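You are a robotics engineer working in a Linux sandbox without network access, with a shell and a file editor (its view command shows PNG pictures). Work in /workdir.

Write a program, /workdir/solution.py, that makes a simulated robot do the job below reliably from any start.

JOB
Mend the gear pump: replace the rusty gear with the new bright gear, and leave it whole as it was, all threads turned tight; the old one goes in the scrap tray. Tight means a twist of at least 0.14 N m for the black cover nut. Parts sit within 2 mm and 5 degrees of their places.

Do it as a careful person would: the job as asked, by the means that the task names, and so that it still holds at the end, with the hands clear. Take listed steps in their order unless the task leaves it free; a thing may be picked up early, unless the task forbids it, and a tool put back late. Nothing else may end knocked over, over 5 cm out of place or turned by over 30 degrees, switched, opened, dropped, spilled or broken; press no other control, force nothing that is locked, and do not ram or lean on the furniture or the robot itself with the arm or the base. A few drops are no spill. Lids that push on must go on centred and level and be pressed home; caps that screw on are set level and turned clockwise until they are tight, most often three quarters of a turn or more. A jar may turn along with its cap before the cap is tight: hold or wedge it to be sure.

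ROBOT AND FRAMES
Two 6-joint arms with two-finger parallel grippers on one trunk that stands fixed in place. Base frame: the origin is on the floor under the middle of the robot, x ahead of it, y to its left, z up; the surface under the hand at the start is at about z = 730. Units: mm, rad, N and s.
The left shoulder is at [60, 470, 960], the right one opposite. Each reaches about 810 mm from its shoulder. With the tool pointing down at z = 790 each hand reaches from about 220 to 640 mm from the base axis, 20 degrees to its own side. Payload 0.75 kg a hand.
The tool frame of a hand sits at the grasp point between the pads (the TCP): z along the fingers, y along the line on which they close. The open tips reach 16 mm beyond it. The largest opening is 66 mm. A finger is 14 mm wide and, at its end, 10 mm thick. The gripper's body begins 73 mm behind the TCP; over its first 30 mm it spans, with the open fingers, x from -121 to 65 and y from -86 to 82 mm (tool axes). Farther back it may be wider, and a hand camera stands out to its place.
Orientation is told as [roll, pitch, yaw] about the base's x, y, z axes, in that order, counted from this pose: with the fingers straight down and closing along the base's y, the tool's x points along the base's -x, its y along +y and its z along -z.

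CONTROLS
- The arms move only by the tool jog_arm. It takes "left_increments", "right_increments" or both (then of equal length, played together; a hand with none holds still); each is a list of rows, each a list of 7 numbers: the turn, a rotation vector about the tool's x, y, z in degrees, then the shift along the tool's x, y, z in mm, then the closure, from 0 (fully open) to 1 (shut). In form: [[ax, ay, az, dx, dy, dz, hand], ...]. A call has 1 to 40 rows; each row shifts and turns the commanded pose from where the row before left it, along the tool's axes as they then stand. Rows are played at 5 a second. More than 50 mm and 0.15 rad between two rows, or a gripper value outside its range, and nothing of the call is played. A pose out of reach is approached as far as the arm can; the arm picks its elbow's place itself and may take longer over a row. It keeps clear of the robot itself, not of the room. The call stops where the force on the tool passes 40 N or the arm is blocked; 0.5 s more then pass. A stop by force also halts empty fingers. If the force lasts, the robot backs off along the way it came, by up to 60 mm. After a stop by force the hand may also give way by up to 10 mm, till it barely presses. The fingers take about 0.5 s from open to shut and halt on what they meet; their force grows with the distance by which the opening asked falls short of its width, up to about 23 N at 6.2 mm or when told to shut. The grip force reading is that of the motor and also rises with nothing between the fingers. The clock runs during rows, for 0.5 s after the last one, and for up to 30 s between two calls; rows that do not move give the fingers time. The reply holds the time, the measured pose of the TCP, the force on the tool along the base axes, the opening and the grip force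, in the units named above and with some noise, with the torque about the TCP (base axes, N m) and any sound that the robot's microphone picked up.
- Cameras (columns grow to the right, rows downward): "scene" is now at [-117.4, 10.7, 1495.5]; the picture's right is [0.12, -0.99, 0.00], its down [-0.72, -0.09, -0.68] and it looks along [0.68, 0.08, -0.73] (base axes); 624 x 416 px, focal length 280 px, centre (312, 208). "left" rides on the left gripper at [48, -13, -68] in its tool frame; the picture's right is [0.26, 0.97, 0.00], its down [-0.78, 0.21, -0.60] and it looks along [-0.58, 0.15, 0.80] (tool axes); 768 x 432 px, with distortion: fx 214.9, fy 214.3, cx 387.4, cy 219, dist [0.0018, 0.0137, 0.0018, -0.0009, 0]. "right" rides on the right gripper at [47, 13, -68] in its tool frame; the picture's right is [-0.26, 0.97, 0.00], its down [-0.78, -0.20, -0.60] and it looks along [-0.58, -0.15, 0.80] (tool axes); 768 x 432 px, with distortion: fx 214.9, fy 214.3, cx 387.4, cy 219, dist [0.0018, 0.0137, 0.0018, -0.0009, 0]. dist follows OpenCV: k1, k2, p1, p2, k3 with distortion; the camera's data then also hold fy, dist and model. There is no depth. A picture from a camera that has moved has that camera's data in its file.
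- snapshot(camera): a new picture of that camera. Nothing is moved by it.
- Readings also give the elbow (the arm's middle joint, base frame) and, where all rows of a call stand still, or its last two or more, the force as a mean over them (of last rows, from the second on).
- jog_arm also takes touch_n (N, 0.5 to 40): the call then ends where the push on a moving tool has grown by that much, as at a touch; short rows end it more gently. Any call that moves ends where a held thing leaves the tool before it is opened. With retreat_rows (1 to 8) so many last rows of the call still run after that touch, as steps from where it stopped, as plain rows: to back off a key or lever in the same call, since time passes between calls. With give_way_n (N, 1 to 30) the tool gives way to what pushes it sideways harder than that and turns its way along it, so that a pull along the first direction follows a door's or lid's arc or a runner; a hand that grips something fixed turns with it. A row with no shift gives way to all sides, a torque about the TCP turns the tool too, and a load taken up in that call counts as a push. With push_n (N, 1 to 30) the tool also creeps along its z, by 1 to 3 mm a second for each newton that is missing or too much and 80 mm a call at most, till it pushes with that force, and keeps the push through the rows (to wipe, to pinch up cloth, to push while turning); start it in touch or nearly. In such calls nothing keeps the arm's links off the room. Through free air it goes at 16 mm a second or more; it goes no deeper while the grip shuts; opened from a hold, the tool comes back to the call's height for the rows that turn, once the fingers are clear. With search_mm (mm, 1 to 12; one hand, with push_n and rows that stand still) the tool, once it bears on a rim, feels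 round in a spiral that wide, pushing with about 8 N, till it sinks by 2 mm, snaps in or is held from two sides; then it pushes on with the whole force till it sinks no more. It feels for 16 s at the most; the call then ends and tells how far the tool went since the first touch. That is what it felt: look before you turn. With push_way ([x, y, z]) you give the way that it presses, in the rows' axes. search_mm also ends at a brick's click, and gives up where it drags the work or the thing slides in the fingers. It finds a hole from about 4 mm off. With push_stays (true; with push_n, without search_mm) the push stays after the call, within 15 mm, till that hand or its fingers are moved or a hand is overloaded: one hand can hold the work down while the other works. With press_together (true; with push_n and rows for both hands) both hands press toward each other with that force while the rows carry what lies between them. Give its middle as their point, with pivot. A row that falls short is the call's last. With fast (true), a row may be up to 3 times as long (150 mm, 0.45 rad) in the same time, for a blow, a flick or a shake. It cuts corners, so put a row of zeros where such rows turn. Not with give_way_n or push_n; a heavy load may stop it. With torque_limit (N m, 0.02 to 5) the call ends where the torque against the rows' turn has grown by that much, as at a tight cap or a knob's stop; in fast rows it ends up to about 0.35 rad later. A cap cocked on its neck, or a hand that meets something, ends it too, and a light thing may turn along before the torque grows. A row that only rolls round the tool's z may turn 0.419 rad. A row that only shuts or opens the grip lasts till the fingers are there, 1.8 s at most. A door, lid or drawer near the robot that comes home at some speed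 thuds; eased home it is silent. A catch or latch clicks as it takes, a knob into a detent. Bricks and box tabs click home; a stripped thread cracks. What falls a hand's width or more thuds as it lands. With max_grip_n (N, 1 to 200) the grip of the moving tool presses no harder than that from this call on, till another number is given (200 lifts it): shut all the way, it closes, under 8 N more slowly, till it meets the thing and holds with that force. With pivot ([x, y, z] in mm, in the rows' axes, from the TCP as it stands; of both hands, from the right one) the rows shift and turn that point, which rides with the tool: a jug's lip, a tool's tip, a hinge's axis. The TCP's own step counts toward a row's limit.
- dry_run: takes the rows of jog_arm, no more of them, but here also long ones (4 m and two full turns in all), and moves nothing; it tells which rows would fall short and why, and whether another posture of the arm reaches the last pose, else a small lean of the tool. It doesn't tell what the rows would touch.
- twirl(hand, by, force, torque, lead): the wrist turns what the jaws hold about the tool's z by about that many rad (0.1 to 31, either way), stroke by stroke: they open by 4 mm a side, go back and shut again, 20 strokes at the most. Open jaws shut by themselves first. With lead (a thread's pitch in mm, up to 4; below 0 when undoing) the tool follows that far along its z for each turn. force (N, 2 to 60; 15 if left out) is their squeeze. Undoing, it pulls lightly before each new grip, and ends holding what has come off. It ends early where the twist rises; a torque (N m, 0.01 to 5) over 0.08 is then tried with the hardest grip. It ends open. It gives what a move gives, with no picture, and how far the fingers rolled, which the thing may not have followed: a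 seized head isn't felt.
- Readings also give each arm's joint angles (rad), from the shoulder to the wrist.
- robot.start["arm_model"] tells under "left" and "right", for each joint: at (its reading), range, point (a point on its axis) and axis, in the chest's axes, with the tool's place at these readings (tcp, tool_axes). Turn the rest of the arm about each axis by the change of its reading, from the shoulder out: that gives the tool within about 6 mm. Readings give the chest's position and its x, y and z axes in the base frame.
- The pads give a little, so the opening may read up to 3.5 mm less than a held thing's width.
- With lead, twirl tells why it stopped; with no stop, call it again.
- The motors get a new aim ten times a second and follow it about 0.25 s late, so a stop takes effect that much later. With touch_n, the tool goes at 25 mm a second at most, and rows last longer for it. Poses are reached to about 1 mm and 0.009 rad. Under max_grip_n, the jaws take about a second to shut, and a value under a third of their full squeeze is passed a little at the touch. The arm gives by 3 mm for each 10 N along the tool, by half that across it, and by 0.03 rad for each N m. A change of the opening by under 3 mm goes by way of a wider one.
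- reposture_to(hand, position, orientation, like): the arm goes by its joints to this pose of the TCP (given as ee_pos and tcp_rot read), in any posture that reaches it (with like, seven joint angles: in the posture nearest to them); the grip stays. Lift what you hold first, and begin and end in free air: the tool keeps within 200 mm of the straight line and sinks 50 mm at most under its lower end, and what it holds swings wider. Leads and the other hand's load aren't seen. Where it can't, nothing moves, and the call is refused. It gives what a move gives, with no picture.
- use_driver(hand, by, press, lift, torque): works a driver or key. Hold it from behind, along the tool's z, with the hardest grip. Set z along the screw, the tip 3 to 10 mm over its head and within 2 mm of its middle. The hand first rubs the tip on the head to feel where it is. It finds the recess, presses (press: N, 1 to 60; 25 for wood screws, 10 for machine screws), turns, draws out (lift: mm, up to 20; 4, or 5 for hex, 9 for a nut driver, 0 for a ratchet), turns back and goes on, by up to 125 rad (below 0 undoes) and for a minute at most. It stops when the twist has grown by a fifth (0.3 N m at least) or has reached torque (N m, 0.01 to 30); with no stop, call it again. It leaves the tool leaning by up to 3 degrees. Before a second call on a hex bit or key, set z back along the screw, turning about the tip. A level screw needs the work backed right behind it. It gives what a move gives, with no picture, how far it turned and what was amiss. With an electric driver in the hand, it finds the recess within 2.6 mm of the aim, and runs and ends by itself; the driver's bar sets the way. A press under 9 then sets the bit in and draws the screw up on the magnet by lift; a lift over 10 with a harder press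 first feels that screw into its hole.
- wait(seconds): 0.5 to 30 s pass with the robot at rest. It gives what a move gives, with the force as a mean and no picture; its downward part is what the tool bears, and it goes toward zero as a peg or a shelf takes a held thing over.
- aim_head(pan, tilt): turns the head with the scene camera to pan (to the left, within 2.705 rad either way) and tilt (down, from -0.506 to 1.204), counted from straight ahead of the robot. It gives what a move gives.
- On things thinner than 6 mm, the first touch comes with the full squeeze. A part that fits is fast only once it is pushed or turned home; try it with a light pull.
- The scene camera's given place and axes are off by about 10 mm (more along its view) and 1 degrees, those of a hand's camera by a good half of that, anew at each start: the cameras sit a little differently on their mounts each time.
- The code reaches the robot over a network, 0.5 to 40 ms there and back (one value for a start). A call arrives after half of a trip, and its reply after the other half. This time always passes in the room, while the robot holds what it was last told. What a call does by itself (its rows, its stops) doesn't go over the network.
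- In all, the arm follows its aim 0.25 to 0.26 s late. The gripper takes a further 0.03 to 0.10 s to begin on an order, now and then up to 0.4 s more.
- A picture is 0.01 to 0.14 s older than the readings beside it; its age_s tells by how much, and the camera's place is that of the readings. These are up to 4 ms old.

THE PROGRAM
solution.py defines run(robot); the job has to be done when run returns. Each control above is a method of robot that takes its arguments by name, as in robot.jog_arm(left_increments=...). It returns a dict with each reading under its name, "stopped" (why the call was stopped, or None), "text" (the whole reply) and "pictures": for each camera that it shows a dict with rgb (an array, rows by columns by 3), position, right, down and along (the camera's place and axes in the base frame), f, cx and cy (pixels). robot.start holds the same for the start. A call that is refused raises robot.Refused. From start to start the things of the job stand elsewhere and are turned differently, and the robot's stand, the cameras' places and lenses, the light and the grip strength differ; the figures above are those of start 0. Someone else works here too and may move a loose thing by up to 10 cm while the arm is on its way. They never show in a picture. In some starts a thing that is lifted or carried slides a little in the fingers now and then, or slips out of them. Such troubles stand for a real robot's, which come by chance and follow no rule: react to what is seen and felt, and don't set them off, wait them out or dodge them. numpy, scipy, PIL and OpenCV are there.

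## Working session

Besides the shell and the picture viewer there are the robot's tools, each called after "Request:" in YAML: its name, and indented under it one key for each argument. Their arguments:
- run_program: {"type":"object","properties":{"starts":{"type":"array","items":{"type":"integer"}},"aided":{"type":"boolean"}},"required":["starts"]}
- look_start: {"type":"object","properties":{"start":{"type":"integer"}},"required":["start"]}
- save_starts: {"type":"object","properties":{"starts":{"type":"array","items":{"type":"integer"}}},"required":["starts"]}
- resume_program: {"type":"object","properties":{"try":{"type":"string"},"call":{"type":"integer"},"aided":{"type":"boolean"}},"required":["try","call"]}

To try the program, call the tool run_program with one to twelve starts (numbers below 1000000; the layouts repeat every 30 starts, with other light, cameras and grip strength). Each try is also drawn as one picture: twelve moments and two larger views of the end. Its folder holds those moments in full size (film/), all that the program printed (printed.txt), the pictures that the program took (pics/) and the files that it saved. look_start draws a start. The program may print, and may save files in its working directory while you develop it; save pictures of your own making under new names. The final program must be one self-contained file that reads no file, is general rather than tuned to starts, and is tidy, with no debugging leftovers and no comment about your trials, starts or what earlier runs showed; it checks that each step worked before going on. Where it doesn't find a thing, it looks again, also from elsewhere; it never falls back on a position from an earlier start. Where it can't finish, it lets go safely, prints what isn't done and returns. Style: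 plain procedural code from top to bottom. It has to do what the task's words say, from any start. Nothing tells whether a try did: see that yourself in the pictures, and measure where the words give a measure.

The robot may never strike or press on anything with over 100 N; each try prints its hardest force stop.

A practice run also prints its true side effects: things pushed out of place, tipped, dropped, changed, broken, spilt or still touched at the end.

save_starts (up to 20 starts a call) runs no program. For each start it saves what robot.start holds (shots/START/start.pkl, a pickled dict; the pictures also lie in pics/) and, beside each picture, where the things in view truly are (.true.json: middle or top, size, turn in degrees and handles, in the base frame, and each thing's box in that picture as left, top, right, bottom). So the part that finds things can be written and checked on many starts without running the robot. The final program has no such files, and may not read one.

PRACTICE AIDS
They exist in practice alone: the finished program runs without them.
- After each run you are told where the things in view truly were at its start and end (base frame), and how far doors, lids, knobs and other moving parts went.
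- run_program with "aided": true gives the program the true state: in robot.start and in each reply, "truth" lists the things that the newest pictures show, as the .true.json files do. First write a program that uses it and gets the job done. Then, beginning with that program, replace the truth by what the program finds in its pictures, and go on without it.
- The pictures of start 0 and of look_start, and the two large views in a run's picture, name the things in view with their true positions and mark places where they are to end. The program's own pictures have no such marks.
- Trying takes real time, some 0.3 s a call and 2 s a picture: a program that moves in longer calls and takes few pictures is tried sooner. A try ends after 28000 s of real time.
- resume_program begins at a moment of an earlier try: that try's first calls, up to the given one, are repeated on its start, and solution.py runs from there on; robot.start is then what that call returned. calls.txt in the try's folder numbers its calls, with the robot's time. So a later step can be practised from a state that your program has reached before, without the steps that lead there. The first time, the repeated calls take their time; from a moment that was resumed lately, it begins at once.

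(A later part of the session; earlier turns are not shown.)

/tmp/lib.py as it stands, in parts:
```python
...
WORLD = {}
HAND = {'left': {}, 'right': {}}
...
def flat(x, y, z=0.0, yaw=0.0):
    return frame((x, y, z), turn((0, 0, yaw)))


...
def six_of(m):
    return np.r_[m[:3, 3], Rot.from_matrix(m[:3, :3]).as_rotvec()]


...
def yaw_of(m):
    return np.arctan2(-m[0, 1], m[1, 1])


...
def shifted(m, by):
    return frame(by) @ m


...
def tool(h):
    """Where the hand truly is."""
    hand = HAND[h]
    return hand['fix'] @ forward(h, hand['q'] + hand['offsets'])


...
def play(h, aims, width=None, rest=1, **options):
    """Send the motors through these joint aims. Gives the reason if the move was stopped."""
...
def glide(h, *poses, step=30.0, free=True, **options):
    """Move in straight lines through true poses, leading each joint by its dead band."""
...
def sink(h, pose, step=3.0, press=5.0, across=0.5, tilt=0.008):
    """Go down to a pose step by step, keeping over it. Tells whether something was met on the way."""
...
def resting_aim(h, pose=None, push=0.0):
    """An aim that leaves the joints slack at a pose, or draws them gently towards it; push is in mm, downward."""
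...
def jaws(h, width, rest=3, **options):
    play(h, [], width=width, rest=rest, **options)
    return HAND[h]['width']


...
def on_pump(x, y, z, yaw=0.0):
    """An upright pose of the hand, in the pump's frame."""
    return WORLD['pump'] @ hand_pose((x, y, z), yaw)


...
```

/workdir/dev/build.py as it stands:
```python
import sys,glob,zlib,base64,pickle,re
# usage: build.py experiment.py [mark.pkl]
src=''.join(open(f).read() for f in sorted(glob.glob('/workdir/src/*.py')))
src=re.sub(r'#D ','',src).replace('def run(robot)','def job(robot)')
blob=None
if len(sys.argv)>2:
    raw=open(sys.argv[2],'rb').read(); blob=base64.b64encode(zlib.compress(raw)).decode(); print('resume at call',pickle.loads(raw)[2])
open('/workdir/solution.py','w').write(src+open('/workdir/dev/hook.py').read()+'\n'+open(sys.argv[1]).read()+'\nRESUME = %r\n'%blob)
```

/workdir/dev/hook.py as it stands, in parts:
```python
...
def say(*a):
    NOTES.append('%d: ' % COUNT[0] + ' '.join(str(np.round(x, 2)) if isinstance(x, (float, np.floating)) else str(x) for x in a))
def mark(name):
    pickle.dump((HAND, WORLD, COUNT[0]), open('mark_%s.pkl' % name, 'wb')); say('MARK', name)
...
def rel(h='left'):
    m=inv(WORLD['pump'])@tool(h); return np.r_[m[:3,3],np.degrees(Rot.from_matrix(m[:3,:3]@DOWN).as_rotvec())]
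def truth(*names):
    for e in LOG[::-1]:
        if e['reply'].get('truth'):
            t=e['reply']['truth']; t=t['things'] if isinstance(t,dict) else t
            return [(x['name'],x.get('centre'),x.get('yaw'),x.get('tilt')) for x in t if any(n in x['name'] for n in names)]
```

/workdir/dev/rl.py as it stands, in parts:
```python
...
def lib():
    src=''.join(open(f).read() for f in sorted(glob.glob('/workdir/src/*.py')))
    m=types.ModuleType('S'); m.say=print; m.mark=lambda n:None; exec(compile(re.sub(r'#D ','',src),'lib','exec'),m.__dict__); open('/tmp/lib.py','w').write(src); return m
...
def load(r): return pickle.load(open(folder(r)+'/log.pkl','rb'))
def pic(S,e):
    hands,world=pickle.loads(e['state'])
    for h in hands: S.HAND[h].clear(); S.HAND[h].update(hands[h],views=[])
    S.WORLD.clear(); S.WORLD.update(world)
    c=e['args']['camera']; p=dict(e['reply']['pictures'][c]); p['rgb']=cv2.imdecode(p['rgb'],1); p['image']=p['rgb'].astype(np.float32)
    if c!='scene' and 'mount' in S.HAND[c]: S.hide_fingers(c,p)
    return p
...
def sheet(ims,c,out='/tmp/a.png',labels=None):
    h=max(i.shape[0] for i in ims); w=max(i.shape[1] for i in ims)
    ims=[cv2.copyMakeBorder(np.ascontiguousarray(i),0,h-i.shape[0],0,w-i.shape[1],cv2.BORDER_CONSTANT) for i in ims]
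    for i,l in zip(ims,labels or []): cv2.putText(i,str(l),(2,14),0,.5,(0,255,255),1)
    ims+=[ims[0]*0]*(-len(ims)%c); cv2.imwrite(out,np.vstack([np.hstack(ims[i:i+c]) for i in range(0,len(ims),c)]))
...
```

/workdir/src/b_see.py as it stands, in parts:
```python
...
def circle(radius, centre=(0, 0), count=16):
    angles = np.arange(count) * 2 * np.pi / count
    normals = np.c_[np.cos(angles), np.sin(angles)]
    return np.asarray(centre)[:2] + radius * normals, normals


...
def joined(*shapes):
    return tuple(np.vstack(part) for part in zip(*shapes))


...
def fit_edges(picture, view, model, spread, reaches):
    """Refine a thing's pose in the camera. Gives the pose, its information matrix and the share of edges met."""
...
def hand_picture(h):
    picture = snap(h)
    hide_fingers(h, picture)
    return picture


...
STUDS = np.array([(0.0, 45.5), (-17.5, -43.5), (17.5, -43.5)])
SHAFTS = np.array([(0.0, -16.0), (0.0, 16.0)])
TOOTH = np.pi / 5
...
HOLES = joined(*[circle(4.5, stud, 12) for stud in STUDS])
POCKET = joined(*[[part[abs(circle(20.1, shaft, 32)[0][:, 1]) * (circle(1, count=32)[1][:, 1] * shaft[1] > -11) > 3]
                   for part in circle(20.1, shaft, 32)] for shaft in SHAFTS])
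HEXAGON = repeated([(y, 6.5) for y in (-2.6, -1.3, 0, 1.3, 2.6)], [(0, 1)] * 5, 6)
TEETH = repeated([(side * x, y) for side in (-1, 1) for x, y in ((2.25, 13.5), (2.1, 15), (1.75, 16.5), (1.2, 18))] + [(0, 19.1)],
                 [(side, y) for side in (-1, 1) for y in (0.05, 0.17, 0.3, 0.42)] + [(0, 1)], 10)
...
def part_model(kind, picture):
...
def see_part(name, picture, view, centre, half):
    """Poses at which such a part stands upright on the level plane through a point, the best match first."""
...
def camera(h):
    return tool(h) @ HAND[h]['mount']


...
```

```bash
cd /workdir && python - <<'EOF'
s=open('src/b_see.py').read()
s=s.replace("SHAFTS = np.array([(0.0, -16.0), (0.0, 16.0)])","SHAFTS = np.array([(0.0, -16.5), (0.0, 15.5)])")
a=s.index("POCKET = "); b=s.index("HEXAGON = ")
s=s[:a]+"POCKET = joined(*[[part[side * circle(1, count=32)[1][:, 1] > -0.7] for part in circle(19.75, shaft, 32)]\n                  for side, shaft in zip((-1, 1), SHAFTS)])\n"+s[b:]
s=s.replace("((2.25, 13.5), (2.1, 15), (1.75, 16.5), (1.2, 18))] + [(0, 19.1)]","((2.12, 13.5), (2.0, 15), (1.72, 16.5), (1.15, 18))] + [(0, 19.0)]")
open('src/b_see.py','w').write(s)
EOF
cat > dev/e13.py <<'EOF'
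def lift_to(h,z):
    now=tool(h); glide(h,shifted(now,(0,0,z-rel(h)[2])),step=6,free=False)
def measure(h,kind,held):
    p=hand_picture(h); view=inv(HAND[h]['mount'])@held
    seen,info,share=fit_edges(p,view,part_model(kind,p),np.array([1.5,1.5,1.5,.02,.02,.04]),(5,3,2,2))
    say('measure',kind,share,six_of(inv(view)@seen)*U); return HAND[h]['mount']@seen
def descend(h,goal,held,**o):
    hand=HAND[h]
    met=sink(h,goal,**o); say('sink',met,six_of(inv(WORLD['pump'])@tool(h)@held)*U,hand['force'],truth('rusty','blue','gold'))
def main(robot):
    h='left'; P=WORLD['pump']; hand=HAND[h]; hand['fix']=np.eye(4)
    glide(h,on_pump(0,-16.5,75,-np.pi/2),width=54); p=hand_picture(h)
    f=see_part('old gear',p,inv(camera(h))@P,np.zeros(3),25); say([(s,six_of(m)*U) for s,m in f])
    seat=P@flat(*SHAFTS[0],0,yaw_of(f[0][1]))
    glide(h,on_pump(0,-16.5,50,-np.pi/2),step=12); say(sink(h,on_pump(0,-16.5,22,-np.pi/2)),rel()); play(h,[resting_aim(h)])
    say(jaws(h,0),rel()); held=inv(tool(h))@seat; held=measure(h,'gear',held); say('seated by model',six_of(inv(P)@tool(h)@held)*U)
    lift_to(h,85); held=measure(h,'gear',held); say(truth('gear'))
    glide(h,on_pump(-70,20,95,-np.pi/2)); hand_picture(h); mark('gear_up')
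    for dx,dy,da in ((0,0,0),(1.5,0,0),(0,-1.5,0),(0,0,5),(-2.5,0,0),(0,0,-9),(0,0,0)):
        say('TRY',dx,dy,da)
        goal=seat@flat(0,0,0,np.radians(da)); goal=shifted(goal,(dx,dy,0))@inv(held)
        glide(h,shifted(goal,(0,0,62)),shifted(goal,(0,0,44)),step=15)
        descend(h,shifted(goal,(0,0,-4)),held); hand_picture(h)
        if (dx,dy,da)==(0,0,0) and COUNT[0]>400: break
        play(h,[resting_aim(h)]); lift_to(h,85); held=measure(h,'gear',held)
    play(h,[resting_aim(h)]); jaws(h,50); lift_to(h,90); hand_picture(h); say(truth('gear')); mark('gear_in')
EOF
python dev/build.py dev/e13.py runs/016_start0/mark_end.pkl; tail -3 runs/016_start0/calls.txt
```

```text
resume at call 310
307 493.9 s snapshot
308 500.5 s jog_arm
309 500.6 s snapshot
```

Request:
resume_program:
  try: "016_start0"
  call: 308
  aided: true

```text
start 0: the program ran to its end; ended at 611 s after 108 calls; force stops 0; side effects: none; picture: runs/018_start0/film.png
truly, at the start (base frame, mm): bright gear middle [484.0, -128.0, 764.0], turned -99.0 degrees; blue gear housing middle [425.0, 70.0, 792.0], turned -90.0 degrees; gold pump cover middle [425.0, 70.0, 814.0], turned -90.0 degrees; black cover nut middle [425.0, 116.0, 827.0], turned -90.0 degrees; black cover nut middle [407.0, 27.0, 827.0], turned -90.0 degrees; black cover nut middle [442.0, 27.0, 827.0], turned -90.0 degrees; scrap tray top [334.0, -110.0, 734.0], turned 162.0 degrees; yellow nut driver middle [495.0, 230.0, 804.0], turned -90.0 degrees; scrap tray middle [334.0, -110.0, 744.0], turned 162.0 degrees; forged piston middle [315.0, -341.0, 791.0], turned -90.0 degrees; gear carton middle [484.0, -128.0, 740.0], turned -99.0 degrees; black guide plate middle [293.0, 478.0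, 764.0], turned -90.0 degrees
truly, at the end (base frame, mm): bright gear middle [425.0, 86.0, 792.0], turned -92.0 degrees; bright gear middle [484.0, -128.0, 764.0], turned -99.0 degrees; blue gear housing middle [307.0, 224.0, 744.0], turned 0.0 degrees; gold pump cover middle [306.0, 320.0, 737.0], turned 0.0 degrees; black cover nut middle [260.0, 158.0, 735.0], turned 30.0 degrees; black cover nut middle [299.0, 160.0, 735.0], turned 30.0 degrees; black cover nut middle [338.0, 160.0, 735.0], turned 30.0 degrees; rusty gear middle [433.0, 48.0, 820.0], turned -62.0 degrees; scrap tray top [334.0, -110.0, 734.0], turned 162.0 degrees; forged piston middle [315.0, -341.0, 791.0], turned -90.0 degrees; yellow nut driver middle [495.0, 230.0, 804.0], turned -90.0 degrees; gear carton middle [484.0, -128.0, 740.0], turned -99.0 degrees; scrap tray middle [334.0, -110.0, 744.0], turned 162.0 degrees; gear pump leaflet middle [688.0, 103.0, 863.0], turned -81.0 degrees; red pin button middle [315.0, -447.0, 747.0], turned 90.0 degrees; steel wrist pin middle [315.0, -495.0, 769.0], turned 90.0 degrees
calls 418 cpu 4
```

```bash
cd /workdir && cat runs/018_start0/notes.txt | cut -c1-300
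```

```text
312: [(np.float64(0.9333333333333333), array([ -0.7 , -16.32,  -0.87,   0.  ,   0.  ,  17.95]))]
324: False [ -0.32 -17.06  21.18  -0.07  -0.01 -90.03]
326: 37.2 [ -0.06 -17.36  21.18  -0.08  -0.13 -90.03]
327: measure gear 0.94 [ 0.07  0.43  0.12  0.15 -0.16  0.28]
327: seated by model [ -0.07 -16.07   0.12   0.18  -0.14  18.23]
329: measure gear 0.93 [-0.2  -0.21 -0.25 -0.08  0.33  0.03]
329: [('bright gear', [425.0, 86.0, 792.0], -90.0, 0), ('bright gear', [484.0, -128.0, 764.0], -99.0, 0), ('blue gear housing', [307.0, 224.0, 744.0], 0.0, 0), ('rusty gear', [425.0, 54.0, 855.0], -72.0, 0), ('gear carton', [484.0, -128.0, 740.0], -99.0, 0), ('gear pump leaflet', [688.0, 103.0, 863.
331: MARK gear_up
331: TRY 0 0 0
345: sink True [  0.25 -16.84   5.16  -0.05   0.12  17.92] [ 0.  -0.2  8. ] [('blue gear housing', [307.0, 224.0, 744.0], 0.0, 0), ('gold pump cover', [306.0, 320.0, 737.0], 0.0, 0), ('rusty gear', [425.0, 54.0, 792.0], -72.0, 0)]
349: measure gear 0.4 [-0.49  1.    2.32 -0.25  1.12 -2.2 ]
349: TRY 1.5 0 0
354: sink True [ -0.73 -16.8   32.14   0.14   0.23  17.97] [-7.   3.3  5.9] [('blue gear housing', [307.0, 224.0, 744.0], 0.0, 0), ('gold pump cover', [306.0, 320.0, 737.0], 0.0, 0), ('rusty gear', [425.0, 53.0, 817.0], -69.0, 3)]
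358: measure gear 0.38 [-0.42  0.28  0.21  0.49  0.15 -1.05]
358: TRY 0 -1.5 0
361: sink True [ -0.21 -19.42  41.83  -0.21   0.1   17.81] [ 3.3 -5.8  9.7] [('blue gear housing', [307.0, 224.0, 744.0], 0.0, 0), ('gold pump cover', [306.0, 320.0, 737.0], 0.0, 0), ('rusty gear', [426.0, 50.0, 827.0], -68.0, 3)]
365: measure gear 0.4 [-0.42 -1.11 -0.92 -0.53  0.53 -0.91]
365: TRY 0 0 5
371: sink True [ -0.28 -17.94  33.01  -0.41   0.29  22.93] [-6.   1.5  8.6] [('blue gear housing', [307.0, 224.0, 744.0], 0.0, 0), ('gold pump cover', [306.0, 320.0, 737.0], 0.0, 0), ('rusty gear', [425.0, 53.0, 819.0], -62.0, 4)]
375: measure gear 0.44 [ 0.76  0.46  0.54  0.44 -1.55  0.91]
375: TRY -2.5 0 0
392: sink True [ -0.82 -15.71   7.14  -0.3   -0.24  18.14] [ 9.4  3.8 11.3] [('blue gear housing', [307.0, 224.0, 744.0], 0.0, 0), ('gold pump cover', [306.0, 320.0, 737.0], 0.0, 0), ('rusty gear', [425.0, 54.0, 792.0], -67.0, 0)]
396: measure gear 0.4 [-0.38  0.48  1.13 -1.53 -0.44 -0.86]
396: TRY 0 0 -9
407: sink True [ -1.05 -18.51   6.26  -0.3   -0.06   9.57] [-12.   17.4  13.1] [('blue gear housing', [307.0, 224.0, 744.0], 0.0, 0), ('gold pump cover', [306.0, 320.0, 737.0], 0.0, 0), ('rusty gear', [425.0, 54.0, 792.0], -72.0, 0)]
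411: measure gear 0.38 [-0.33 -0.95 -0.74 -0.34  0.06 -0.04]
411: TRY 0 0 0
413: sink True [  2.26 -19.75  40.61  -0.82  -0.47  17.74] [ 3.5 -5.3  7.2] [('blue gear housing', [307.0, 224.0, 744.0], 0.0, 0), ('gold pump cover', [306.0, 320.0, 737.0], 0.0, 0), ('rusty gear', [429.0, 53.0, 827.0], -63.0, 0)]
418: [('bright gear', [425.0, 86.0, 792.0], -92.0, 0), ('bright gear', [484.0, -128.0, 764.0], -99.0, 0), ('blue gear housing', [307.0, 224.0, 744.0], 0.0, 0), ('rusty gear', [433.0, 48.0, 820.0], -62.0, 40), ('gear carton', [484.0, -128.0, 740.0], -99.0, 0), ('gear pump leaflet', [688.0, 103.0, 863
418: MARK gear_in
```

```bash
cd /workdir && cat > /tmp/t3.py <<'EOF'
import sys,time; sys.path.insert(0,'/workdir/dev')
from rl import *
S=lib(); A=load('018'); ims=[];lab=[]
for e in A:
    if e['name']=='snapshot':
        p=pic(S,e); ims.append(cv2.resize(p['rgb'][90:310,270:490,::-1],None,fx=1.8,fy=1.8,interpolation=cv2.INTER_CUBIC)); lab.append(e['n'])
sheet(ims[:15],5,labels=lab)
EOF
python /tmp/t3.py; python dev/rl.py 018 324 349
```

```text
324 jog_a play 2 P [428.9  56.9 797.8] [ -0.1  -0.  -89.1] F [-0.6, 0.2, 1.8] T [-0.14, -0.11, -0.03] w 54.2 0.1   
325 jog_a play 2 P [429.3  56.7 797.8] [ -0.   -0.1 -89.1] F [3.6, -3.6, -0.4] T [0.11, 0.08, 0.03] w 54.2 0.1   
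326 jog_a play 3 P [429.2  56.6 797.8] [ -0.1  -0.1 -89.1] F [1.6, -1.6, -0.4] T [0.02, -0.04, 0.0] w 37.2 23.0   
327 snap left
328 jog_a play 13 P [429.3  56.8 860.6] [ -0.   -0.1 -89.1] F [-0.3, 1.1, -5.1] T [-0.11, -0.08, -0.01] w 37.2 22.8   
329 snap left
330 jog_a play 5 P [358.7  92.3 870. ] [  0.1   0.2 -88.7] F [6.7, -8.2, -2.6] T [0.09, 0.15, -0.02] w 37.2 23.3   
331 snap left
332 jog_a play 10 P [430.6  57.6 841.9] [  0.1  -0.2 -89.4] F [-1.3, 1.9, 1.3] T [0.15, 0.07, 0.04] w 37.2 23.3   
333 jog_a play 2 P [430.   56.5 839. ] [  0.1  -0.6 -89.7] F [2.7, -2.9, 0.5] T [0.13, 0.08, 0.01] w 37.2 23.2   
334 jog_a play 2 P [429.1  56.7 835.7] [ -0.1  -0.3 -89.4] F [-2.2, 4.9, 1.0] T [-0.04, -0.09, -0.03] w 37.2 23.0   
335 jog_a play 2 P [429.1  56.7 835.7] [ -0.1  -0.3 -89.3] F [-0.7, 2.3, 2.0] T [0.08, 0.0, 0.01] w 37.2 23.0   
336 jog_a play 2 P [429.1  57.  828.5] [ -0.    0.2 -89.2] F [-3.9, 5.2, 0.5] T [-0.17, -0.08, 0.02] w 37.2 23.0   
337 jog_a play 2 P [428.5  56.5 822.6] [  0.1  -0.  -89.1] F [4.1, -2.6, 1.5] T [0.13, 0.07, 0.01] w 37.2 22.4   
338 jog_a play 2 P [429.1  56.5 822.6] [  0.2  -0.2 -89.7] F [2.6, -1.9, 0.8] T [0.11, 0.09, 0.02] w 37.2 23.0   
339 jog_a play 2 P [429.2  56.4 818.4] [  0.4  -0.2 -89.5] F [1.7, 0.0, 2.2] T [0.09, 0.05, -0.01] w 37.2 22.6   
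340 jog_a play 2 P [429.1  56.5 817.3] [  0.4  -0.2 -89.5] F [1.8, -1.8, 1.5] T [0.14, 0.08, 0.02] w 37.2 22.8   
341 jog_a play 2 P [429.   56.3 811.4] [  0.3  -0.3 -88.9] F [2.4, -1.1, 1.9] T [0.08, 0.1, 0.01] w 37.2 23.6   
342 jog_a play 2 P [428.7  56.6 809.7] [  0.3  -0.2 -89.7] F [0.9, 1.7, 1.8] T [0.14, 0.03, -0.01] w 37.2 23.1   
343 jog_a play 2 P [428.4  56.1 807. ] [ -0.   -0.1 -89.5] F [0.4, 0.6, 1.3] T [0.1, 0.1, -0.03] w 37.2 23.2   
344 jog_a play 2 P [429.4  56.4 804.7] [ -0.1  -0.2 -89.4] F [1.3, -1.0, 1.6] T [0.19, 0.03, -0.04] w 37.2 22.8   
345 jog_a play 2 P [429.6  56.1 803.1] [ -0.1  -0.3 -89.4] F [0.0, -0.2, 8.0] T [0.26, 0.23, 0.0] w 37.2 22.9   
346 snap left
347 jog_a play 2 P [429.5  56.6 803.1] [ -0.   -0.1 -89.4] F [-4.7, 6.2, -3.7] T [-0.12, -0.06, 0.0] w 37.2 22.4   
348 jog_a play 12 P [429.8  55.9 862. ] [ -0.1  -0.6 -89.5] F [-0.6, 1.1, -4.8] T [-0.08, -0.12, 0.02] w 37.2 23.2   
349 snap left
```

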